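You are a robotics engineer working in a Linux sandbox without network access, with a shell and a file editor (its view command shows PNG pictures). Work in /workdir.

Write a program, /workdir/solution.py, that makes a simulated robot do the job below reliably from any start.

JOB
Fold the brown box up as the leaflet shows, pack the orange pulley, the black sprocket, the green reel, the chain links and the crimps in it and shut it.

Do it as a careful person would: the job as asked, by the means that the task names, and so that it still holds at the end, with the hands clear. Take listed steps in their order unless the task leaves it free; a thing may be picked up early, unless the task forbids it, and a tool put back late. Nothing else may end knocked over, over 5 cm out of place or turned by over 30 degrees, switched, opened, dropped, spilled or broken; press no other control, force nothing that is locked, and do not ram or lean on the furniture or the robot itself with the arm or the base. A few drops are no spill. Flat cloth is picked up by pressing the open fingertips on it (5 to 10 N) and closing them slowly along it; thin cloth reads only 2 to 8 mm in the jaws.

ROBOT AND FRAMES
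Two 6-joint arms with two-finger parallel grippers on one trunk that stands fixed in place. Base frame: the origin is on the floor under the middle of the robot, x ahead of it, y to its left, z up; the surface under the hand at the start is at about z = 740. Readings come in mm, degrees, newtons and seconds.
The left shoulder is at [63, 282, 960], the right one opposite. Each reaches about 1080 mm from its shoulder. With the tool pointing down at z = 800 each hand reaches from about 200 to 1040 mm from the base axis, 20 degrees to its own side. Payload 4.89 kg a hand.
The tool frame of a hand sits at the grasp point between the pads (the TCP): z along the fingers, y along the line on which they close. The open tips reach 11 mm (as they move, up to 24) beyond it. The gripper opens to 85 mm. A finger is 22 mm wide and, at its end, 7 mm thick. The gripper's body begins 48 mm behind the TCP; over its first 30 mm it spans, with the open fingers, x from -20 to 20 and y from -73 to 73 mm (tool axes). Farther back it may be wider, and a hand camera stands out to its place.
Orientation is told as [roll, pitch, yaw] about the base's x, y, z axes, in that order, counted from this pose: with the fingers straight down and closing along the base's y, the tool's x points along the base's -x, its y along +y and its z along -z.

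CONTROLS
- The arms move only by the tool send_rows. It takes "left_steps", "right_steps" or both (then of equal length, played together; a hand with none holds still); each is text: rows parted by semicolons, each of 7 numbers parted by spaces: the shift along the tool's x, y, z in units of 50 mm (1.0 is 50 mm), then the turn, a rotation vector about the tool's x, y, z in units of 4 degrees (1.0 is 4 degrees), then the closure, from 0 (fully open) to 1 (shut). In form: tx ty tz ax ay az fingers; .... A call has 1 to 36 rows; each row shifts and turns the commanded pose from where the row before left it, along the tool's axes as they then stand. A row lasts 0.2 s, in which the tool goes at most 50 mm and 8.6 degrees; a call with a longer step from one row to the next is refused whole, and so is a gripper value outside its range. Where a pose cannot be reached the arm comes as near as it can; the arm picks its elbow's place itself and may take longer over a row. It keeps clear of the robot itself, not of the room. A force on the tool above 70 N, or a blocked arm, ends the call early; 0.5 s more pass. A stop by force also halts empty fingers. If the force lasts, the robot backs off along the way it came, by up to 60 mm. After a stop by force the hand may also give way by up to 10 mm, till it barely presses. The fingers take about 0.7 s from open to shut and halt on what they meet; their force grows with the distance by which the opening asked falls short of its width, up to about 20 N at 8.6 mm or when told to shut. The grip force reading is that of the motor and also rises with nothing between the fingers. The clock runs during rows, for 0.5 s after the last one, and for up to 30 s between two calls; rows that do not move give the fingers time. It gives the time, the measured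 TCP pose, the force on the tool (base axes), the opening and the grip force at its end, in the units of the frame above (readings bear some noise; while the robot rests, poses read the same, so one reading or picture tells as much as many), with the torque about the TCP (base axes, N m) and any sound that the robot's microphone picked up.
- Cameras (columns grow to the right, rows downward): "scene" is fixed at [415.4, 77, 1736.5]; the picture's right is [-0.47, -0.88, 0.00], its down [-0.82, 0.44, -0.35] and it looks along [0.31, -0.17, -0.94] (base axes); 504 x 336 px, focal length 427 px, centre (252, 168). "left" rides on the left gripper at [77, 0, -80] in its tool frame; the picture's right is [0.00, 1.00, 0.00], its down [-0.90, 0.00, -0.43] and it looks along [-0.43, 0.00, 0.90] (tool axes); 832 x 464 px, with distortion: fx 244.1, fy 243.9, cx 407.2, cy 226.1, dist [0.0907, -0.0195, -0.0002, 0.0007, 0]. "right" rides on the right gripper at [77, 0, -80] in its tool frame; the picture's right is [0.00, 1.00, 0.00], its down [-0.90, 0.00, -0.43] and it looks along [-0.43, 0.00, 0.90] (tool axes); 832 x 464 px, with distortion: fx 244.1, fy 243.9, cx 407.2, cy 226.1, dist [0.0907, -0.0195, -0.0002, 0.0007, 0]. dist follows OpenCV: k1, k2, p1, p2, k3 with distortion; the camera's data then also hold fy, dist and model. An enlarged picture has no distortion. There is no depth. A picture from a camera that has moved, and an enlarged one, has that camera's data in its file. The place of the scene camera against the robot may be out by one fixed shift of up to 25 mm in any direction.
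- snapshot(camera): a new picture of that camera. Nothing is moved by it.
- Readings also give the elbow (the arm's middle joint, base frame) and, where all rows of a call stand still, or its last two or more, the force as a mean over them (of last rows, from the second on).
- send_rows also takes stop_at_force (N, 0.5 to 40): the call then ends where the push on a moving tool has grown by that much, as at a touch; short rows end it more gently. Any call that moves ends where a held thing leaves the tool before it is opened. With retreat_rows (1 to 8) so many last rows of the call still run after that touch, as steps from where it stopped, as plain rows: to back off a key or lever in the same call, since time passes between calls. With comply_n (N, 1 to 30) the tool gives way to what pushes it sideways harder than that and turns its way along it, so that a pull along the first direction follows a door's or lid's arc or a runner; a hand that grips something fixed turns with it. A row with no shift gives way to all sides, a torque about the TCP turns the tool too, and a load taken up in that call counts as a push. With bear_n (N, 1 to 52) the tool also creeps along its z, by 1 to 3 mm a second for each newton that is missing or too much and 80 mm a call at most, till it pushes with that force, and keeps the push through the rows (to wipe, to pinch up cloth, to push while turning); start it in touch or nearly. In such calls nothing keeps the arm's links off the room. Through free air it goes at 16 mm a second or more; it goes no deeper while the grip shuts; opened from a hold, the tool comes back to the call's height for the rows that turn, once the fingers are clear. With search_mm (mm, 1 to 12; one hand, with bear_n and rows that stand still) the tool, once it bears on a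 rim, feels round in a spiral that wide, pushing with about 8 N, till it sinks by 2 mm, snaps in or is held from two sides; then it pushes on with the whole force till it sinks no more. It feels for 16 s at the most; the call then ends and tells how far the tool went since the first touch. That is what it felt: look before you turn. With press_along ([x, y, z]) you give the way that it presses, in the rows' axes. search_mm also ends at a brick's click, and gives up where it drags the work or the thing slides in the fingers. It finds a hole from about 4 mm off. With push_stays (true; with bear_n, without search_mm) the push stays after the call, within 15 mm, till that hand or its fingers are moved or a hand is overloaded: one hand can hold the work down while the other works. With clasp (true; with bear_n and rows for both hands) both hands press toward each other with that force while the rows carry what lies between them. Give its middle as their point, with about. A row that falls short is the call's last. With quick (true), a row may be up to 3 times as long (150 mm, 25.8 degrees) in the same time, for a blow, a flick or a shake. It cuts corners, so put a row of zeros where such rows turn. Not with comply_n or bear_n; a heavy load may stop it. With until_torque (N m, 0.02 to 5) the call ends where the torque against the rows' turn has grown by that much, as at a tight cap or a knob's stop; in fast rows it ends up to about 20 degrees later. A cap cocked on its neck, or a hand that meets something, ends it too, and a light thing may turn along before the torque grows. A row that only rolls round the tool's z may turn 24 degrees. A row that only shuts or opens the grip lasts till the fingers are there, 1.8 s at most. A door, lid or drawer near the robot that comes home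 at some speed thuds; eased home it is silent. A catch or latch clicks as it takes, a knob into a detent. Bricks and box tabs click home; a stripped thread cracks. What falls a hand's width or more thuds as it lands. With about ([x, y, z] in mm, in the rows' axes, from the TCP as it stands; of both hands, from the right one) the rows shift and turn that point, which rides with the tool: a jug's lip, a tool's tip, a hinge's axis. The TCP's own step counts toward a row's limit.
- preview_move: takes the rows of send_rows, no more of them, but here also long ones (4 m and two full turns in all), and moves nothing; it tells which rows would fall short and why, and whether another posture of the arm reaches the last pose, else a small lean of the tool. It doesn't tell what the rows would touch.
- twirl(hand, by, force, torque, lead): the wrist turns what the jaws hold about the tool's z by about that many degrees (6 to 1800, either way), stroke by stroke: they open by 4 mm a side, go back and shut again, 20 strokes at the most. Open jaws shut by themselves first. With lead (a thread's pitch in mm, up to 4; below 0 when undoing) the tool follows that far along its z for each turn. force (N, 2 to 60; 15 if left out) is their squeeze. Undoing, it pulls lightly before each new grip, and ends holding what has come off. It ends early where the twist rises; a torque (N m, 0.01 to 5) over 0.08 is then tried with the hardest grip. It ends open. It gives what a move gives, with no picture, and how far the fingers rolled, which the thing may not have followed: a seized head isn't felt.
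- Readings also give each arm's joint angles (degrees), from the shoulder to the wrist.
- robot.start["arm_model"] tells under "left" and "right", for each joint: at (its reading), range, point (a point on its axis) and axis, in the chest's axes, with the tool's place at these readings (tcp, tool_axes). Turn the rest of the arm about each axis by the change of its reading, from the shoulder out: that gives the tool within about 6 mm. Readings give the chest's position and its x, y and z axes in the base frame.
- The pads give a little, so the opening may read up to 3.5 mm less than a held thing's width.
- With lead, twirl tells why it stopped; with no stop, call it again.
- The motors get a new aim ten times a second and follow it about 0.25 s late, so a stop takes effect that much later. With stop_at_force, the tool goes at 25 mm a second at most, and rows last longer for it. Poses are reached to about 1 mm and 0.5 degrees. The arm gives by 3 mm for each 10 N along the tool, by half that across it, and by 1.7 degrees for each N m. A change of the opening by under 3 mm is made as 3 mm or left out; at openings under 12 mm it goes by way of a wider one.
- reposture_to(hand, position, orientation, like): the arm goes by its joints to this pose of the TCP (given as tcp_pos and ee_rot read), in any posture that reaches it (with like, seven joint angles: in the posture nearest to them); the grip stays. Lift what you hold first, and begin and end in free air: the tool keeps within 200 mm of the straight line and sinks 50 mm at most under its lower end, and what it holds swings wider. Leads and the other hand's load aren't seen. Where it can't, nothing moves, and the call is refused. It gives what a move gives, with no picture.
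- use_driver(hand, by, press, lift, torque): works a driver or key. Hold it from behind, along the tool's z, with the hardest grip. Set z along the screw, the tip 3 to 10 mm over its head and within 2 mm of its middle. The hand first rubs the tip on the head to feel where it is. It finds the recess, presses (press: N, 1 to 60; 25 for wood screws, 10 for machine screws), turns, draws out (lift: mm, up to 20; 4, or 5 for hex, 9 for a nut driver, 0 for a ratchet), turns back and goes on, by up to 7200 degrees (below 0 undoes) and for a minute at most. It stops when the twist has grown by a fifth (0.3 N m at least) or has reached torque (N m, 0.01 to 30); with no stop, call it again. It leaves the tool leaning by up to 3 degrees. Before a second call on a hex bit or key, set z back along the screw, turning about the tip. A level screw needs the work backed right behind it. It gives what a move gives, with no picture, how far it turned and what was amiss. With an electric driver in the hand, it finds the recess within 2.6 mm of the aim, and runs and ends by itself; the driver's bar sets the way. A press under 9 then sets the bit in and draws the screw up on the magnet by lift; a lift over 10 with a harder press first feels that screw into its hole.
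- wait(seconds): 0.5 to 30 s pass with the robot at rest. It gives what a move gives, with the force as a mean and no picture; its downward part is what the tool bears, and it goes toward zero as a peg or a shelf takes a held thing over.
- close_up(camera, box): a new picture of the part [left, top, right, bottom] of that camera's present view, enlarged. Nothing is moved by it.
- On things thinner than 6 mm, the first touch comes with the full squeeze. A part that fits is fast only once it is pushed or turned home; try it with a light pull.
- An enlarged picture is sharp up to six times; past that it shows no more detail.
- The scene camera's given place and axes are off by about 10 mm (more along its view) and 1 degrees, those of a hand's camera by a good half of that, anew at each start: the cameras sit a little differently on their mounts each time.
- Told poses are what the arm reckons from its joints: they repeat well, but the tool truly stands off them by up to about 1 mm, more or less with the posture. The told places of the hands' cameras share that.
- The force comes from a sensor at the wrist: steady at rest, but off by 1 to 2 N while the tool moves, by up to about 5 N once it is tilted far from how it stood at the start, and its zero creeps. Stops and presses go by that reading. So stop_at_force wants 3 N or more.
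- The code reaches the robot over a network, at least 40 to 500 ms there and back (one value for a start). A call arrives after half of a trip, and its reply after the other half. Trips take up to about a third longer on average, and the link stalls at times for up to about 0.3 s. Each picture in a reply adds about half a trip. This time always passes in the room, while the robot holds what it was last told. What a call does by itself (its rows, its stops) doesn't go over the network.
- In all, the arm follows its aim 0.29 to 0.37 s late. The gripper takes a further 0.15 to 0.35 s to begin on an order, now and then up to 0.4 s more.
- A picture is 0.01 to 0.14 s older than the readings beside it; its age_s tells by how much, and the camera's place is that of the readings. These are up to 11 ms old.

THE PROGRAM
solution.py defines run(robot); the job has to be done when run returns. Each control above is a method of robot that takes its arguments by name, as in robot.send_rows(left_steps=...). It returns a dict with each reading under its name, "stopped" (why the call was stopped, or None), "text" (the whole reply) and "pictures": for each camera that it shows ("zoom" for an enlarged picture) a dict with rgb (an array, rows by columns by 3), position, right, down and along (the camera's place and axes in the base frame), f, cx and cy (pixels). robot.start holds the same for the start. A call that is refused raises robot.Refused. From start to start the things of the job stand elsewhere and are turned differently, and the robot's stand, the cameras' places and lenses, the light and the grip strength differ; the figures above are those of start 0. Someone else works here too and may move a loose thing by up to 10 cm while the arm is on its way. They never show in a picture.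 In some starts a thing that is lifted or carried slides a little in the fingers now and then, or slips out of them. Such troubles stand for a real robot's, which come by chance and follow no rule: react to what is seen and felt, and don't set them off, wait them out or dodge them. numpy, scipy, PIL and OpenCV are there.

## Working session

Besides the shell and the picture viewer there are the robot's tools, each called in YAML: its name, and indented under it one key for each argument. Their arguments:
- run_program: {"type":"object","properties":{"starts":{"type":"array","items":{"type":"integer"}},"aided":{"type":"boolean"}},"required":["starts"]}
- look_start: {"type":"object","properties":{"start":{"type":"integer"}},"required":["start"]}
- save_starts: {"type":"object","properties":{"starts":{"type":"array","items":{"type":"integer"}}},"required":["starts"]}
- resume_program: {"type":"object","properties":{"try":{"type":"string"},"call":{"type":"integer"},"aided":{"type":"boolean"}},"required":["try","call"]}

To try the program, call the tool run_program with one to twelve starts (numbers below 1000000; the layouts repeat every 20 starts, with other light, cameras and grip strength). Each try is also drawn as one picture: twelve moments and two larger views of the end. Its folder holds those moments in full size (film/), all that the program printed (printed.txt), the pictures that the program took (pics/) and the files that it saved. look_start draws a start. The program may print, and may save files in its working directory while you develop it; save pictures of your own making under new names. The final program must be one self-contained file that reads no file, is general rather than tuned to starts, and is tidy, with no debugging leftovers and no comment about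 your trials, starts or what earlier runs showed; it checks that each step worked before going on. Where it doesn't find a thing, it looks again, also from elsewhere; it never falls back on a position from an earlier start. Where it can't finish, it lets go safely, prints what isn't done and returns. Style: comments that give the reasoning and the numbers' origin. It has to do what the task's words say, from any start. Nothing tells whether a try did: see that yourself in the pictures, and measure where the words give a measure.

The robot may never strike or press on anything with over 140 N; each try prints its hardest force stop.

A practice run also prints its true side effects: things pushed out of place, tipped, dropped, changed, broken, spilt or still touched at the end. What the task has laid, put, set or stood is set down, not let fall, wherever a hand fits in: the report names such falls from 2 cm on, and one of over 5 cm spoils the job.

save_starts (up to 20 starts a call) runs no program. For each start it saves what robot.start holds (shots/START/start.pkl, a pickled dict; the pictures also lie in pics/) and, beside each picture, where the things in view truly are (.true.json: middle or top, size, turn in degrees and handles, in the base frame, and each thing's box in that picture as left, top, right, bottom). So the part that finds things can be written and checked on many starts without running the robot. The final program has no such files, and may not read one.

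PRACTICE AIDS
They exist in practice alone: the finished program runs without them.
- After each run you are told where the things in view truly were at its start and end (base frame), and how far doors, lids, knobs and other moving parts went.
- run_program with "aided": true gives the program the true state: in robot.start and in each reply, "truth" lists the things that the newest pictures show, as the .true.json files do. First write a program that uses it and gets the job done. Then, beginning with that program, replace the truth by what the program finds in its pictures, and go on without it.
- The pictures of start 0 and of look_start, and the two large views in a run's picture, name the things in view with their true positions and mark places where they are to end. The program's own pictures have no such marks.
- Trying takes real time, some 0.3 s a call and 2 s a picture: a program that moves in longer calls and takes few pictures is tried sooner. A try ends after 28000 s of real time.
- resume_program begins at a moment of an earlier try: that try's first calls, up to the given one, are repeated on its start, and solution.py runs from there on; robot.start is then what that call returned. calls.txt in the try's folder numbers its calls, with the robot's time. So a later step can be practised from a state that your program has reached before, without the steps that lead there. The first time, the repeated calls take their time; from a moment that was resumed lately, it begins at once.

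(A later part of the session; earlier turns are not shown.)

run_program:
  starts: [2,7,14]
  aided: true

```text
start 2: the program ran to its end; ended at 653 s after 234 calls; force stops 0; side effects: none; picture: runs/040_start2/film.png
truly, at the start (base frame, mm): brown box middle [828.0, -193.0, 741.0], turned -176.0 degrees; orange pulley middle [765.0, 170.0, 758.0], turned -90.0 degrees; brown box inside top [828.0, -194.0, 743.0], turned -176.0 degrees; black sprocket middle [805.0, 90.0, 758.0], turned -90.0 degrees; green reel middle [850.0, 170.0, 759.0], turned -90.0 degrees; chain links middle [895.0, 90.0, 759.0], turned -90.0 degrees; crimps middle [940.0, 170.0, 759.0], turned -90.0 degrees; brown box right back ear middle [723.0, -306.0, 741.0], turned to 0.0 degrees (shut 90.0, open 0.0); brown box right side middle [715.0, -201.0, 741.0], turned to 0.0 degrees (shut 90.0, open 0.0); brown box right lid wing middle [742.0, -409.0, 741.0], turned to 0.0 degrees (shut 90.0, open 0.0); brown box right front ear middle [707.0, -94.0, 741.0], turned to -0.0 degrees (shut 90.0, open 0.0); brown box back wall middle [836.0, -298.0, 741.0], turned to -0.0 degrees (shut 90.0, open 0.0); brown box lid middle [844.0, -398.0, 741.0], turned to 0.0 degrees (shut 90.0, open 0.0); brown box front wall middle [820.0, -87.0, 741.0], turned to -0.0 degrees (shut 90.0, open 0.0); brown box wall top middle [817.0, -60.0, 741.0], turned to -0.0 degrees (shut 90.0, open 0.0); brown box inner wall middle [815.0, -33.0, 741.0], turned to 0.0 degrees (shut 90.0, open 0.0)
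truly, at the end (base frame, mm): brown box middle [730.0, -28.0, 741.0], turned 180.0 degrees; orange pulley middle [765.0, 171.0, 758.0], turned -90.0 degrees; brown box inside top [730.0, -29.0, 743.0], turned 180.0 degrees; black sprocket middle [805.0, 91.0, 758.0], turned -90.0 degrees; green reel middle [850.0, 170.0, 759.0], turned -90.0 degrees; chain links middle [895.0, 90.0, 759.0], turned -90.0 degrees; crimps middle [940.0, 170.0, 759.0], turned -90.0 degrees; brown box lid flap middle [729.0, -80.0, 918.0], turned to 100.5 degrees (shut 90.0, open 0.0); brown box wall top middle [730.0, 51.0, 790.0], turned to 87.0 degrees (shut 90.0, open 0.0); brown box inner wall middle [730.0, 47.0, 766.0], turned to 92.1 degrees (shut 90.0, open 0.0); brown box front wall middle [730.0, 54.0, 766.0], turned to 89.4 degrees (shut 90.0, open 0.0); brown box lid middle [729.0, -118.0, 853.0], turned to 53.8 degrees (shut 90.0, open 0.0); brown box right lid wing middle [644.0, -99.0, 851.0], turned to 86.2 degrees (shut 90.0, open 0.0); brown box left lid wing middle [815.0, -99.0, 851.0], turned to 86.6 degrees (shut 90.0, open 0.0); brown box right side middle [640.0, -27.0, 766.0], turned to 89.6 degrees (shut 90.0, open 0.0); brown box left side middle [819.0, -28.0, 766.0], turned to 89.7 degrees (shut 90.0, open 0.0)
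truly, parts that move: brown box right back ear turns from 90 (shut) to 0 (open) degrees: 0 at the start, -10.7 to 172 on the way, 93.5 at the end; brown box right side turns from 90 (shut) to 0 (open) degrees: 0 at the start, -0.4 to 139.6 on the way, 89.6 at the end; brown box right lid wing turns from 90 (shut) to 0 (open) degrees: 0 at the start, 0 to 145.4 on the way, 86.2 at the end; brown box right front ear turns from 90 (shut) to 0 (open) degrees: -0 at the start, -10.7 to 166.6 on the way, 89.6 at the end; brown box back wall turns from 90 (shut) to 0 (open) degrees: -0 at the start, -0.2 to 90.8 on the way, 90.6 at the end; brown box lid turns from 90 (shut) to 0 (open) degrees: 0 at the start, -3.9 to 92.1 on the way, 53.8 at the end; brown box front wall turns from 90 (shut) to 0 (open) degrees: -0 at the start, -0 to 92.1 on the way, 89.4 at the end; brown box wall top turns from 90 (shut) to 0 (open) degrees: -0 at the start, -0 to 88.3 on the way, 87 at the end
2 -2.7  0.1] fs 89/89
  161 r (96, 0) [ 728.8 -103.     0.8] err [-0.2 -3.  -0. ] 
  171 r (93, 0) [ 728.6 -103.4    1.1] err [-2.3 -3.   0.4] nw 89/86
  181 r (88, 0) [ 730.4 -103.6    0.8] err [-0.6 -3.1  0.2] fw 88/87
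  191 r (128, 0) [ 730.4 -100.7    0.8] err [-0.6 -0.2  0.2] flap 103/101
== raise_back_wall call 191 t 521
  196 r (137, 0) [ 729.6 -100.6    0.8] err [-0.4  0.3  0.1] iw 97/94 fw 90/89 ffe 90/90
  201 r (136, 0) [ 730.3 -100.7    0.6] err [ 0.3  0.1 -0. ] 
  209 r (167, 1) [731.  -99.6   0.7] err [0.  1.6 0.1] 
  217 l (181, 0) [730.2 -99.4   0.7] err [-0.8  1.4 -0.7] flap 107/101 lid 4/4 nw 95/86
== shut_lid call 217 t 600
  219 l (180, 0) [730.2 -99.2   0.8] err [-0.8  1.6 -0.6] flap 107/101 fw 94/87 nw 97/86
  233 l (77, 0) [729.6 -28.3  -1.2] err [-0.4 -0.5 -1.2] flap 107/100 iw 97/92 lid 90/54 nw 97/86 fw 94/87
The box is folded, packed and shut.
  234 end [729.6 -28.3  -1.2] err [-0.3 -0.7 -0.9] flap 107/100 lid 90/54 nw 97/86 fw 94/87
calls 234 t 651.8 cpu 7

start 7: the program ran to its end; ended at 387 s after 142 calls; force stops 0; side effects: spares box front is still touched; spares box roll is still touched; spares box inner is still touched; picture: runs/040_start7/film.png
truly, at the start (base frame, mm): brown box middle [642.0, -109.0, 741.0], turned -178.0 degrees; orange pulley middle [565.0, 220.0, 758.0], turned -90.0 degrees; brown box inside top [642.0, -111.0, 743.0], turned -178.0 degrees; black sprocket middle [605.0, 140.0, 758.0], turned -90.0 degrees; green reel middle [650.0, 220.0, 759.0], turned -90.0 degrees; chain links middle [695.0, 140.0, 759.0], turned -90.0 degrees; crimps middle [740.0, 220.0, 759.0], turned -90.0 degrees; brown box back wall middle [646.0, -215.0, 741.0], turned to -0.0 degrees (shut 90.0, open 0.0); brown box right back ear middle [533.0, -219.0, 741.0], turned to 0.0 degrees (shut 90.0, open 0.0); brown box lid middle [650.0, -315.0, 741.0], turned to 0.0 degrees (shut 90.0, open 0.0); brown box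 right lid wing middle [547.0, -322.0, 741.0], turned to 0.0 degrees (shut 90.0, open 0.0); brown box right side middle [529.0, -114.0, 741.0], turned to 0.0 degrees (shut 90.0, open 0.0); duster middle [724.0, 479.0, 760.0], its own corners [[654.0, 393.0, 741.0], [752.0, 436.0, 741.0], [819.0, 598.0, 758.0], [701.0, 412.0, 798.0]], 27% lying open; goods board middle [650.0, 180.0, 745.0], turned -90.0 degrees; brown box left back ear middle [759.0, -210.0, 741.0], turned to 0.0 degrees (shut 90.0, open 0.0); brown box left lid wing middle [753.0, -314.0, 741.0], turned to 0.0 degrees (shut 90.0, open 0.0)
truly, at the end (base frame, mm): brown box middle [525.0, -115.0, 742.0], turned -176.0 degrees; orange pulley middle [565.0, 220.0, 758.0], turned -90.0 degrees; brown box inside top [525.0, -117.0, 743.0], turned -176.0 degrees; black sprocket middle [605.0, 140.0, 758.0], turned -90.0 degrees; green reel middle [650.0, 220.0, 759.0], turned -90.0 degrees; chain links middle [695.0, 140.0, 759.0], turned -90.0 degrees; crimps middle [740.0, 220.0, 759.0], turned -90.0 degrees; brown box right front ear middle [459.0, -41.0, 766.0], turned to 89.5 degrees (shut 90.0, open 0.0); brown box wall top middle [519.0, -36.0, 790.0], turned to 79.3 degrees (shut 90.0, open 0.0); brown box inner wall middle [519.0, -45.0, 768.0], turned to 88.5 degrees (shut 90.0, open 0.0); brown box front wall middle [518.0, -33.0, 766.0], turned to 88.7 degrees (shut 90.0, open 0.0); brown box left front ear middle [579.0, -32.0, 766.0], turned to 89.5 degrees (shut 90.0, open 0.0); brown box left side middle [614.0, -108.0, 766.0], turned to 89.5 degrees (shut 90.0, open 0.0); brown box right side middle [436.0, -122.0, 766.0], turned to 89.5 degrees (shut 90.0, open 0.0); brown box right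 back ear middle [468.0, -194.0, 766.0], turned to 96.9 degrees (shut 90.0, open 0.0); brown box left back ear middle [592.0, -186.0, 766.0], turned to 95.2 degrees (shut 90.0, open 0.0)
truly, parts that move: brown box back wall turns from 90 (shut) to 0 (open) degrees: -0 at the start, -0 to -0 on the way, 0 at the end; brown box right back ear turns from 90 (shut) to 0 (open) degrees: 0 at the start, -11.4 to 172 on the way, 96.9 at the end; brown box lid turns from 90 (shut) to 0 (open) degrees: 0 at the start, 0 to 0 on the way, -0 at the end; brown box right lid wing turns from 90 (shut) to 0 (open) degrees: 0 at the start, 0 to 0 on the way, 0 at the end; brown box right side turns from 90 (shut) to 0 (open) degrees: 0 at the start, -0.3 to 140 on the way, 89.5 at the end; brown box left back ear turns from 90 (shut) to 0 (open) degrees: 0 at the start, -12.4 to 172 on the way, 95.2 at the end; brown box left lid wing turns from 90 (shut) to 0 (open) degrees: 0 at the start, 0 to 0 on the way, 0 at the end; brown box lid flap turns from 90 (shut) to 0 (open) degrees: 0 at the start, 0 to 0 on the way, 0 at the end
 [-0.8  1.2 -0.2] fs 83/83
== fold_back_ears call 66 t 171
  73 r (115, 0) [ 525.8 -114.8    2.9] err [ 0.6  1.  -0.3] fs 77/76 fbe 92/95
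SOFT near back ear
  80 r (123, 0) [ 525.4 -115.1    2.9] err [ 0.3  0.7 -0.2] ns 77/76 nbe 92/97
== fold_front_ears call 80 t 212
  86 l (170, 0) [ 524.5 -114.9    3.1] err [ 0.5  0.9 -0.2] 
  91 l (168, 0) [ 525.1 -114.9    3.3] err [0.4 0.7 0.1] 
SOFT far front ear
  98 l (180, 0) [ 525.9 -115.2    3.6] err [ 0.5  0.7 -0.3] ffe 92/90
  105 l (187, 0) [ 526.5 -115.3    3.7] err [ 0.8  0.6 -0.1] nfe 92/88
== raise_front_wall call 105 t 280
== roll_front_wall call 118 t 324
   > 120 ['roll_front_wall:891'] stopped in row 5 (left hand): the held thing left the tool; the commanded pose is now the 
Stopped: the tabs of the front wall do not click home. Not done: roll front wall, fold lid flaps, raise back wall, shut lid.
  142 end [ 526.5 -115.3    3.7] err [ 1.7 -0.5 -0.7] nfe 92/90 ridge 0/79 iw 0/89 fw 0/89 fs 76/90 ns 76/90
calls 142 t 386.3 cpu 4

start 14: the program ran to its end; ended at 137 s after 58 calls; force stops 0; side effects: none; picture: runs/040_start14/film.png
truly, at the start (base frame, mm): brown box middle [738.0, -91.0, 741.0], turned 159.0 degrees; orange pulley middle [665.0, 270.0, 758.0], turned -90.0 degrees; brown box inside top [738.0, -92.0, 743.0], turned 159.0 degrees; black sprocket middle [705.0, 190.0, 758.0], turned -90.0 degrees; green reel middle [750.0, 270.0, 759.0], turned -90.0 degrees; chain links middle [795.0, 190.0, 759.0], turned -90.0 degrees; crimps middle [840.0, 270.0, 759.0], turned -90.0 degrees; brown box right back ear middle [595.0, -148.0, 741.0], turned to 0.0 degrees (shut 90.0, open 0.0); brown box back wall middle [700.0, -189.0, 741.0], turned to -0.0 degrees (shut 90.0, open 0.0); brown box right lid wing middle [567.0, -249.0, 741.0], turned to 0.0 degrees (shut 90.0, open 0.0); brown box lid middle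 [664.0, -283.0, 741.0], turned to 0.0 degrees (shut 90.0, open 0.0); brown box right side middle [633.0, -50.0, 741.0], turned to 0.0 degrees (shut 90.0, open 0.0); brown box left back ear middle [806.0, -230.0, 741.0], turned to 0.0 degrees (shut 90.0, open 0.0); brown box lid flap middle [630.0, -373.0, 741.0], turned to 0.0 degrees (shut 90.0, open 0.0); brown box left lid wing middle [759.0, -323.0, 741.0], turned to 0.0 degrees (shut 90.0, open 0.0); brown box right front ear middle [672.0, 50.0, 741.0], turned to -0.0 degrees (shut 90.0, open 0.0)
truly, at the end (base frame, mm): brown box middle [632.0, -69.0, 741.0], turned 169.0 degrees; orange pulley middle [665.0, 270.0, 758.0], turned -90.0 degrees; brown box inside top [632.0, -71.0, 743.0], turned 169.0 degrees; black sprocket middle [705.0, 190.0, 758.0], turned -90.0 degrees; green reel middle [750.0, 270.0, 759.0], turned -90.0 degrees; chain links middle [795.0, 190.0, 759.0], turned -90.0 degrees; crimps middle [840.0, 270.0, 759.0], turned -90.0 degrees; brown box back wall middle [612.0, -173.0, 741.0], turned to -0.0 degrees (shut 90.0, open 0.0); brown box right side middle [521.0, -47.0, 742.0], turned to 0.1 degrees (shut 90.0, open 0.0); brown box left side middle [743.0, -91.0, 742.0], turned to 0.0 degrees (shut 90.0, open 0.0); brown box right back ear middle [501.0, -151.0, 742.0], turned to 0.0 degrees (shut 90.0, open 0.0); brown box left back ear middle [723.0, -194.0, 742.0], turned to 0.0 degrees (shut 90.0, open 0.0); brown box front wall middle [653.0, 35.0, 742.0], turned to 0.0 degrees (shut 90.0, open 0.0); brown box wall top middle [658.0, 62.0, 742.0], turned to 0.0 degrees (shut 90.0, open 0.0); brown box lid middle [593.0, -272.0, 741.0], turned to 0.0 degrees (shut 90.0, open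 0.0); brown box right front ear middle [542.0, 58.0, 742.0], turned to 0.0 degrees (shut 90.0, open 0.0)
truly, parts that move: brown box right back ear turns from 90 (shut) to 0 (open) degrees: 0 at the start, 0 to 0 on the way, 0 at the end; brown box back wall turns from 90 (shut) to 0 (open) degrees: -0 at the start, -0 to -0 on the way, -0 at the end; brown box right lid wing turns from 90 (shut) to 0 (open) degrees: 0 at the start, 0 to 0 on the way, 0 at the end; brown box lid turns from 90 (shut) to 0 (open) degrees: 0 at the start, 0 to 0 on the way, 0 at the end; brown box right side turns from 90 (shut) to 0 (open) degrees: 0 at the start, 0 to 0.1 on the way, 0.1 at the end; brown box left back ear turns from 90 (shut) to 0 (open) degrees: 0 at the start, 0 to 0 on the way, 0 at the end; brown box lid flap turns from 90 (shut) to 0 (open) degrees: 0 at the start, 0 to 0 on the way, 0 at the end; brown box left lid wing turns from 90 (shut) to 0 (open) degrees: 0 at the start, 0 to 0 on the way, 0 at the end
== survey call 0 t 0
== place_blank call 21 t 40
  23 r (265, 0) [739.3 -90.9 -21. ] err [0.8 0.  0.1] 
  29 r (259, 0) [648.7 -74.9 -12.2] err [ 0.9 -0.1  0.1] 
  35 r (244, 0) [635.5 -70.6 -11.4] err [0.7 0.2 0.1] 
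  41 r (243, 0) [632.7 -69.6 -11.3] err [0.7 0.2 0. ] 
  47 r (240, 0) [635.1 -69.2 -11.2] err [ 1.  -0.2  0.1] 
  53 r (241, 0) [632.1 -69.2 -10.9] err [ 0.8 -0.3  0.1] 
Stopped: the box does not slide to the working place. Not done: place blank, fold sides, fold back ears, fold front ears, raise front wall, roll front wall, fold lid flaps, raise back wall, shut lid.
  58 end [628. -69.   0.] err [-4.3 -0.1 11.1] 
calls 58 t 137.0 cpu 3
```

```bash
cd /workdir; cat > dev/pr.sh <<'E'
#!/bin/sh
# pr.sh run [width] : printed logs without the plain look lines
cd /workdir; for d in runs/$1*; do echo "#### $d"; grep -v '^ *$' $d/printed.txt | grep -v 'held thing left' | grep -Ev '^  [0-9]+ [lr] \([0-9]+, [0-3]\) \[[^]]*\] (err \[( *-?[01]\.[0-9 ]?){3}\] *)?$' | cut -c1-${2:-150}; done
E
chmod +x dev/pr.sh; dev/pr.sh 040
```

```text
#### runs/040_start14
== survey call 0 t 0
== place_blank call 21 t 40
Stopped: the box does not slide to the working place. Not done: place blank, fold sides, fold back ears, fold front ears, raise front wall, roll front
  58 end [628. -69.   0.] err [-4.3 -0.1 11.1] 
calls 58 t 137.0 cpu 3
#### runs/040_start2
== survey call 0 t 0
== place_blank call 21 t 42
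== fold_sides call 36 t 78
  56 r (109, 0) [ 727.8 -171.     3.1] err [-0.2 -0.4  0.2] ns 83/83
  66 r (94, 0) [ 728.1 -171.1    2.8] err [0.1 0.1 0.1] fs 83/82
== fold_back_ears call 66 t 165
  73 r (109, 0) [ 728.3 -171.     3. ] err [ 0.3 -0.4  0.2] fs 77/76 fbe 92/94
SOFT near back ear
  80 r (139, 0) [ 728.1 -170.7    3. ] err [ 0.1 -0.1  0.1] ns 76/76 nbe 92/93
== fold_front_ears call 80 t 202
SOFT far front ear
  98 l (173, 0) [ 727.6 -171.     3.4] err [-0.5 -0.3 -0. ] ffe 92/87
SOFT near front ear
  105 l (187, 0) [ 728.4 -171.3    3.6] err [-0.1 -0.4 -0.2] nfe 92/92
== raise_front_wall call 105 t 269
== roll_front_wall call 118 t 312
   > 132 ['roll_front_wall:908'] heard: click, click
== fold_lid_flaps call 137 t 366
  139 r (279, 0) [ 730.8 -171.2    3.8] err [-0.3 -0.5  0.1] ns 89/89 nfe 90/90
  145 r (311, 0) [ 730.7 -112.6    0.7] err [-0.5 -1.3  0.1] ridge 82/86
  156 r (97, 0) [ 728.9 -102.7    0.7] err [-0.2 -2.7  0.1] fs 89/89
  161 r (96, 0) [ 728.8 -103.     0.8] err [-0.2 -3.  -0. ] 
  171 r (93, 0) [ 728.6 -103.4    1.1] err [-2.3 -3.   0.4] nw 89/86
  181 r (88, 0) [ 730.4 -103.6    0.8] err [-0.6 -3.1  0.2] fw 88/87
  191 r (128, 0) [ 730.4 -100.7    0.8] err [-0.6 -0.2  0.2] flap 103/101
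== raise_back_wall call 191 t 521
  196 r (137, 0) [ 729.6 -100.6    0.8] err [-0.4  0.3  0.1] iw 97/94 fw 90/89 ffe 90/90
  217 l (181, 0) [730.2 -99.4   0.7] err [-0.8  1.4 -0.7] flap 107/101 lid 4/4 nw 95/86
== shut_lid call 217 t 600
  219 l (180, 0) [730.2 -99.2   0.8] err [-0.8  1.6 -0.6] flap 107/101 fw 94/87 nw 97/86
  233 l (77, 0) [729.6 -28.3  -1.2] err [-0.4 -0.5 -1.2] flap 107/100 iw 97/92 lid 90/54 nw 97/86 fw 94/87
The box is folded, packed and shut.
  234 end [729.6 -28.3  -1.2] err [-0.3 -0.7 -0.9] flap 107/100 lid 90/54 nw 97/86 fw 94/87
calls 234 t 651.8 cpu 7
#### runs/040_start7
== survey call 0 t 0
== place_blank call 21 t 43
== fold_sides call 36 t 80
  56 r (115, 0) [ 525.2 -115.     2.8] err [-0.   1.2 -0.4] ns 84/83
  66 r (100, 0) [ 524.2 -115.2    2.6] err [-0.8  1.2 -0.2] fs 83/83
== fold_back_ears call 66 t 171
  73 r (115, 0) [ 525.8 -114.8    2.9] err [ 0.6  1.  -0.3] fs 77/76 fbe 92/95
SOFT near back ear
  80 r (123, 0) [ 525.4 -115.1    2.9] err [ 0.3  0.7 -0.2] ns 77/76 nbe 92/97
== fold_front_ears call 80 t 212
SOFT far front ear
  98 l (180, 0) [ 525.9 -115.2    3.6] err [ 0.5  0.7 -0.3] ffe 92/90
  105 l (187, 0) [ 526.5 -115.3    3.7] err [ 0.8  0.6 -0.1] nfe 92/88
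== raise_front_wall call 105 t 280
== roll_front_wall call 118 t 324
Stopped: the tabs of the front wall do not click home. Not done: roll front wall, fold lid flaps, raise back wall, shut lid.
  142 end [ 526.5 -115.3    3.7] err [ 1.7 -0.5 -0.7] nfe 92/90 ridge 0/79 iw 0/89 fw 0/89 fs 76/90 ns 76/90
calls 142 t 386.3 cpu 4
```

```bash
cd /workdir; echo S7; awk '$1>=106' runs/040_start7/trace.txt | cut -c1-185 | sed 's/raise_front_wall/rfw/g; s/roll_front_wall/roll/g'; echo S2;  awk '$1>=113 && $1<=134 || $1>=202' runs/040_start2/trace.txt | cut -c1-185| sed 's/raise_front_wall/rfw/g; s/roll_front_wall/roll/g'
```

```text
S7
106 t285 rfw:863 | l tip [ -0.5 200.2 100.4] aim [ -0. 200. 100.] F [0.  0.1 1.4] w 0.0 g 30  
107 t287 lift_edge:753 feel_table:742 | l tip [  0.1 198.9   5.9] aim [ -0.  198.9   6. ] F [-0.1  0.7  0.1] w 0.0 g 30  
108 t289 lift_edge:753 feel_table:743 | l tip [  0.2 198.   -0. ] aim [ -0.  198.9  -3. ] F [-0.5  0.7  1.7] w 0.0 g 30  ['stopped in row 5 (left hand): the force on the tool changed ']
109 t292 rfw:867 lift_edge:755 | l tip [  0.4 186.7   0.3] aim [  0.  180.9  -0. ] F [ 0.3 13.1  3.2] w 0.0 g 30  
110 t297 rfw:867 lift_edge:757 | l tip [  0.6 173.1  32.6] aim [ -0.  167.4  30.9] F [-0.4 13.2  5.6] w 0.0 g 30 iw=24 ridge=18 
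111 t300 rfw:868 | l tip [  0.7 200.2   0.8] aim [ -0.  198.9   1. ] F [-0.1 -0.6 -0.4] w 0.0 g 30 iw=8 ridge=5 
112 t302 rfw:870 | l tip [  0.4 191.1   2. ] aim [ -0.  182.9   1. ] F [ 0.1 27.6  5.4] w 0.0 g 30  
113 t310 rfw:871 | l tip [ -0.2 136.1  68.3] aim [  0.  135.   68.2] F [0.2 4.1 1.1] w 0.0 g 29 iw=30 ridge=31 fw=31 
114 t312 rfw:871 | l tip [  0.  126.8  72.4] aim [  0.  126.6  71.9] F [1.4 3.5 0.5] w 0.0 g 30 ridge=33 fw=36 
115 t315 rfw:873 | l tip [-0.1 89.5 67.8] aim [ 0. 89. 67.] F [0.6 3.3 2. ] w 0.0 g 30 iw=32 ridge=57 fw=48 
116 t317 rfw:879 | l tip [ -0.5 117.5  68. ] aim [ -0.  117.5  67. ] F [-0.2  1.4  2.8] w 56.4 g 0 iw=29 ridge=60 
117 t320 rfw:880 | l tip [ -0.6 109.8  47.2] aim [  0. 109.  47.] F [1.4 1.5 0.3] w 56.4 g 1 ridge=62 
118 t324 rfw:881 | l tip [-0.7 69.7 56.5] aim [-0. 69. 56.] F [ 1.2  2.5 -0.9] w 39.4 g 2 ridge=45 iw=20 fw=84 nfe=94 ffe=94 
119 t326 roll:891 | l tip [-0.3 68.4 51.4] aim [-0.  68.3 48. ] F [ 0.4 -0.5  5.1] w 34.7 g 3 ridge=56 iw=27 fw=86 nfe=103 ffe=103 fs=80 
120 t328 roll:891 | l tip [-0.2 68.5 41.7] aim [-0. 69. 38.] F [-0.3  0.8  1.6] w 30.9 g 2 ridge=83 iw=30 nfe=96 ffe=97 fs=91 ['stopped in row 5 (left hand): the held thing l
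121 t330 roll:891 | l tip [-0.2 68.7 38.9] aim [-0. 69. 38.] F [-0.3 -0.5  4.2] w 30.3 g 1 ridge=89 nfe=93 ffe=94 
122 t331 roll:891 | l tip [ 0.7 69.4 30.6] aim [-0. 70. 28.] F [ 0.3 -0.6  5.1] w 29.9 g 1 ridge=91 iw=46 fw=88 ffe=90 nfe=90 
123 t333 roll:891 | l tip [ 0.5 70.7 24.2] aim [ 0. 72. 22.] F [ 0.7 -2.8  4.9] w 24.8 g 2 ridge=97 iw=53 
124 t335 roll:891 | l tip [ 0.7 71.6 21.9] aim [-0. 75. 20.] F [ 1.4 -7.4  3.9] w 19.7 g 6 iw=62 
125 t337 roll:891 | l tip [ 0.5 72.2 21.8] aim [-0.  78.5 20. ] F [  1.  -15.8   2.1] w 18.7 g 33 ridge=92 iw=68 
126 t342 roll:896 | l tip [-24.6  73.9  23.4] aim [-30.   78.3  14. ] F [15.6 -9.3 17.3] w 18.0 g 22 ridge=85 iw=79 ns=90 
127 t344 roll:898 let_up:569 | r tip [ -2.8 -28.8  24.1] aim [  0.8 -29.9  41.4] F [-0.2 -0.2 -0.6] w 0.0 g 28  
128 t350 roll:899 | r tip [56.  77.4 64. ] aim [55.  77.3 64. ] F [-0.4 -1.7  2.1] w 0.0 g 28 ridge=83 iw=82 
129 t352 roll:901 | r tip [55.5 77.3 51.9] aim [55.  77.3 45. ] F [-0.5  0.6  1. ] w 0.0 g 29 ridge=82 iw=85 ['stopped in row 9 (right hand): the force on the tool changed']
130 t356 roll:905 bear:560 | r tip [55.6 77.4 51.1] aim [55.5 77.3 51.9] F [-7.7 -2.6 28.8] w 0.0 g 27  
131 t358 roll:908 | l tip [-27.   76.   23.3] aim [-30.   78.3  14. ] F [ 4.1  2.8 -0.5] w 16.3 g 36 ridge=80 iw=87 
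132 t360 roll:908 | l tip [-27.   76.   23.3] aim [-30.   78.3  14. ] F [ 1.   3.7 -0.8] w 16.3 g 10  
133 t364 roll:905 bear:560 | r tip [56.  77.5 51.2] aim [55.6 77.4 51.1] F [-8.6 -3.2 31.2] w 0.0 g 27  
134 t367 roll:908 | l tip [-26.5  76.4  23.5] aim [-30.   78.3  14. ] F [ 4.1  2.2 -0.8] w 16.0 g 37 iw=89 
135 t369 roll:908 | l tip [-26.5  76.5  23.6] aim [-30.   78.3  14. ] F [ 5.3  3.5 -0.4] w 16.0 g 6  
136 t373 roll:905 bear:560 | r tip [56.4 77.4 51.2] aim [56.  77.5 51.2] F [-8.9 -2.4 40.1] w 0.0 g 27  
137 t375 roll:908 | l tip [-26.5  76.4  23.6] aim [-30.   78.3  14. ] F [3.9 2.9 1. ] w 16.0 g 37  
138 t378 roll:908 | l tip [-26.5  76.4  23.6] aim [-30.   78.3  14. ] F [6.1 3.9 1.1] w 16.0 g 7  
139 t381 roll:905 bear:560 | r tip [56.6 77.5 51.1] aim [56.4 77.4 51.2] F [-10.6  -3.5  46.9] w 0.0 g 27  
140 t384 roll:908 | l tip [-26.3  76.3  23.6] aim [-30.   78.3  14. ] F [6.3 5.  1.5] w 16.3 g 37  
141 t386 roll:908 | l tip [-26.3  76.3  23.7] aim [-30.   78.3  14. ] F [ 6.3  3.8 -0.3] w 16.3 g 7  
S2
113 t298 rfw:871 | l tip [  0.4 136.2  67.7] aim [ -0.  135.   67.5] F [ 0.6  2.9 -0.1] w 0.0 g 30 iw=42 ridge=20 fw=31 
114 t300 rfw:871 | l tip [  0.2 127.2  71.7] aim [ -0.  126.6  71.2] F [1.6 2.2 1.2] w 0.0 g 30 iw=44 fw=37 
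115 t303 rfw:873 | l tip [ 0.1 89.6 67.9] aim [-0. 89. 67.] F [0.3 2.5 2.1] w 0.0 g 30 iw=65 ridge=24 fw=52 
116 t305 rfw:879 | l tip [ -0.2 117.5  67.5] aim [  0.  117.6  67. ] F [-0.4  0.7  2.2] w 56.1 g 0 ridge=22 
117 t308 rfw:880 | l tip [ -0.3 109.7  47.6] aim [ -0. 109.  47.] F [-1.4 -0.4  2.2] w 56.1 g 0 iw=69 
118 t312 rfw:881 | l tip [-0.3 69.7 56.1] aim [-0. 69. 56.] F [-1.   0.5  1.3] w 39.7 g 2 ridge=15 iw=53 fw=85 ffe=89 
119 t314 roll:891 | l tip [-0.2 67.2 53.1] aim [-0.  68.2 48. ] F [-0.8 -2.4  8.6] w 35.3 g 4 iw=63 fw=91 nfe=99 ffe=98 
120 t316 roll:891 | l tip [-0.1 65.3 49.2] aim [-0. 69. 38.] F [-3.4 -4.3 19.1] w 31.9 g 6 ridge=18 iw=78 fw=92 nfe=103 ffe=101 ns=81 
121 t318 roll:891 | l tip [-0.6 69.1 30.6] aim [ 0. 70. 28.] F [ 0.1 -2.2  4.3] w 30.4 g 1 ridge=26 iw=111 fw=89 nfe=90 ffe=90 ns=85 
122 t320 roll:891 | l tip [-0.5 68.9 27.2] aim [ 0. 72. 22.] F [-0.3 -5.7  9. ] w 25.6 g 10 ridge=28 iw=116 
123 t323 roll:891 | l tip [-1.3 71.7 19.8] aim [-0. 75. 20.] F [ 1.6 -6.9 -0.3] w 19.1 g 5 ridge=34 iw=125 ns=87 ['stopped in row 1 (left hand): the held thing left the tool;
124 t325 roll:891 | l tip [-1.3 75.3 18.9] aim [-0.  78.5 20. ] F [-0.9  0.1 -1. ] w 12.4 g 17 ridge=48 fw=91 ['stopped in row 2 (left hand): the held thing left the tool; ']
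125 t327 roll:891 | l tip [-1.2 76.4 18.7] aim [-0.  78.5 20. ] F [-0.6 -3.9 -1. ] w 10.5 g 7 ridge=55 iw=121 
126 t331 roll:896 | l tip [-30.   76.2  16.2] aim [-30.   78.3  14. ] F [-0.1 -4.7  1.3] w 12.4 g 2 ridge=53 fs=88 
127 t333 roll:898 let_up:569 | r tip [ -3.2 -28.4  19. ] aim [  1.  -30.8  41.3] F [-1.1  1.  -0.3] w 0.0 g 30  
128 t339 roll:899 | r tip [54.9 77.4 63.7] aim [55.  77.3 64. ] F [-1.3  1.5  0.9] w 0.0 g 31  
129 t341 roll:901 | r tip [54.9 77.3 54.6] aim [55.  77.3 45. ] F [-0.1 -0.1  1.2] w 0.0 g 31  ['stopped in row 8 (right hand): the force on the tool changed']
130 t345 roll:905 bear:560 | r tip [55.3 77.  52. ] aim [54.9 77.3 54.6] F [-7.9 -2.6 30.5] w 0.0 g 28 iw=106 ridge=70 
131 t347 roll:908 | l tip [-29.1  78.1  14.2] aim [-30.   78.3  14. ] F [-1.2  0.6 -0.1] w 9.2 g 36 ridge=74 ns=88 
132 t350 roll:908 | l tip [-30.   77.1  14.9] aim [-30.   78.3  14. ] F [-0.4 -1.  -1. ] w 14.1 g 0 iw=94 ridge=85 ['heard: click, click']
133 t352 roll:913 | l tip [-29.7  77.8  14.9] aim [-30.   78.3  14. ] F [-0.6 -0.3 -0.8] w 30.0 g 0  
134 t355 roll:914 let_up:569 | r tip [ 55.2  77.4 101.4] aim [ 56.5  77.2 115.4] F [-0.2 -0.2 -0.5] w 0.0 g 31  
202 t549 raise_back_wall:968 | r tip [ -85.4 -214.9   15.6] aim [ -85. -215.   15.] F [ 1.  -0.8 -0.4] w 30.0 g 0  
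203 t551 raise_back_wall:969 | r tip [ -84.7 -214.6   14.4] aim [ -85. -215.   15.] F [2.6 1.1 0.4] w 2.7 g 33 nw=90 
204 t556 raise_back_wall:970 | r tip [ -84.4 -136.5  123.5] aim [ -85.  -136.6  123.9] F [ 1.   4.3 -9.3] w 2.7 g 32  
205 t560 raise_back_wall:971 | l tip [-0.6  4.5  7.2] aim [-1.1  4.8  7.2] F [-13.6   3.5  45.9] w 0.0 g 28 r tip [ -84.3 -136.3  123.6] aim [ -85.  -136.6  123.9] F [ 1.2  4.3 -9.4] w 
206 t563 raise_back_wall:972 | r tip [ -84.3 -192.9   76.6] aim [ -85.  -194.3   74.1] F [ 1.   7.2 -3.7] w 2.7 g 32 lid=-4 
207 t566 raise_back_wall:973 | r tip [ -85.1 -198.1  145. ] aim [ -85. -198.  144.] F [-1.5  1.9 -0.4] w 30.0 g 0 nw=86 
208 t569 raise_back_wall:975 look:631 | r tip [  -0.8 -301.2  230.2] aim [   0. -300.  230.] F [ 0.3 -0.4  0.3] w 0.0 g 30  
210 t574 raise_back_wall:977 | r tip [  -0.  -284.2   35.7] aim [   0.  -284.8   36.1] F [ 1.8 -1.3 -0.2] w 0.0 g 30 lid=-2 
211 t582 raise_back_wall:978 | r tip [ -0.  -78.6 173.9] aim [  0.  -78.2 173.4] F [ 0.6 -0.9  1.3] w 0.0 g 30 lid=9 
212 t584 raise_back_wall:978 | r tip [ -0.2 -51.2 171.9] aim [ -0.  -50.9 171.1] F [ 0.4 -1.6 -0.2] w 0.0 g 30 lid=16 
213 t589 raise_back_wall:980 | l tip [-0.1  3.2  7. ] aim [-1.8  3.7  7.2] F [-9.   1.7 44.9] w 0.0 g 28 r tip [ -0.2 -51.3 172.1] aim [ -0.  -50.9 171.1] F [ 0.2 -1.1  0.5] w 0.0 g 30 
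214 t594 raise_back_wall:981 | r tip [  -0.1 -267.    73.8] aim [  -0.  -267.3   73.9] F [-0.1  1.1  0.6] w 0.0 g 30 lid=4 
215 t598 raise_back_wall:984 let_up:569 | l tip [-1.2  2.7 78.8] aim [ -0.1   3.1 102. ] F [-0.5 -0.7 -1.5] w 0.0 g 31  
216 t600 raise_back_wall:985 look:631 | l tip [ -0.9 130.  149.9] aim [ -0. 130. 150.] F [-0.4  0.1  0.7] w 0.0 g 31  
218 t602 shut_lid:991 look:631 | l tip [ -0.  129.7 149.7] aim [ -0. 130. 150.] F [ 0.1  0.3 -0.2] w 0.0 g 31  
220 t607 shut_lid:993 | r tip [   0.3 -226.   117.6] aim [  -0.  -226.1  117.1] F [-0.2 -1.1 -0.5] w 0.0 g 30  
221 t611 shut_lid:994 | l tip [-0.1 74.5 63.5] aim [ 0. 74. 64.] F [-0.8 -1.6  1. ] w 0.0 g 31  
222 t613 shut_lid:995 | l tip [-0.3 74.1 52. ] aim [ 0. 74. 52.] F [-0.1  0.8  0.2] w 0.0 g 31  
223 t617 shut_lid:996 bear:560 | l tip [ 0.5 75.3 31.8] aim [ 0. 74. 52.] F [-4.4  5.1 23.8] w 0.0 g 31  
224 t625 shut_lid:997 | r tip [ -1.2 -16.5 155.2] aim [ -0.  -15.6 155.8] F [-0.  -0.5  0.3] w 0.0 g 30 ridge=88 lid=7 bw=86 
225 t628 shut_lid:997 | r tip [ -1.2  13.  132. ] aim [  0.   16.  129.7] F [-1.7 -5.7  7.9] w 0.0 g 28 iw=92 lid=40 bw=91 nbe=96 fbe=97 
226 t629 shut_lid:998 let_up:569 | l tip [ 0.1 73.9 42.1] aim [ 1.5 77.  52.7] F [ 1.   1.  -0.1] w 0.0 g 31 lid=24 bw=83 
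227 t631 shut_lid:999 | l tip [ -0.3 150.7 100.5] aim [ -0. 150. 100.] F [-1.  -0.6 -0.3] w 0.0 g 31  
228 t639 shut_lid:1000 | r tip [-0.8 43.3 49.8] aim [ 0.  44.1 43. ] F [0.1 0.8 2.8] w 0.0 g 30 lid=92 bw=91 nbe=94 fbe=94 nw=88 ['stopped in row 33 (right hand): the force on the tool 
229 t642 shut_lid:1001 | l tip [ -0.4 150.7 100.5] aim [ -0.3 150.7 100.5] F [ 0.2 -0.4 -0.2] w 0.0 g 31 r tip [-0.8 43.3 49.9] aim [-0.8 43.3 49.8] F [0.2 0.6 2.9] w 0.0 g 30  
230 t645 shut_lid:1002 | r tip [ -0.7  43.5 149.4] aim [ -0.8  43.3 149.8] F [-0.2  0.2 -0.1] w 0.0 g 30 lid=58 nw=86 
231 t648 shut_lid:1005 park:684 | r tip [-119.  -260.1  221.1] aim [-120. -260.  220.] F [-1.9  1.8  0.4] w 0.0 g 30 fs=90 
232 t652 shut_lid:1006 look:631 | l tip [ -0.3 129.9 149.8] aim [  0. 130. 150.] F [ 1.6  2.3 -0.7] w 0.0 g 30 lid=54 
```

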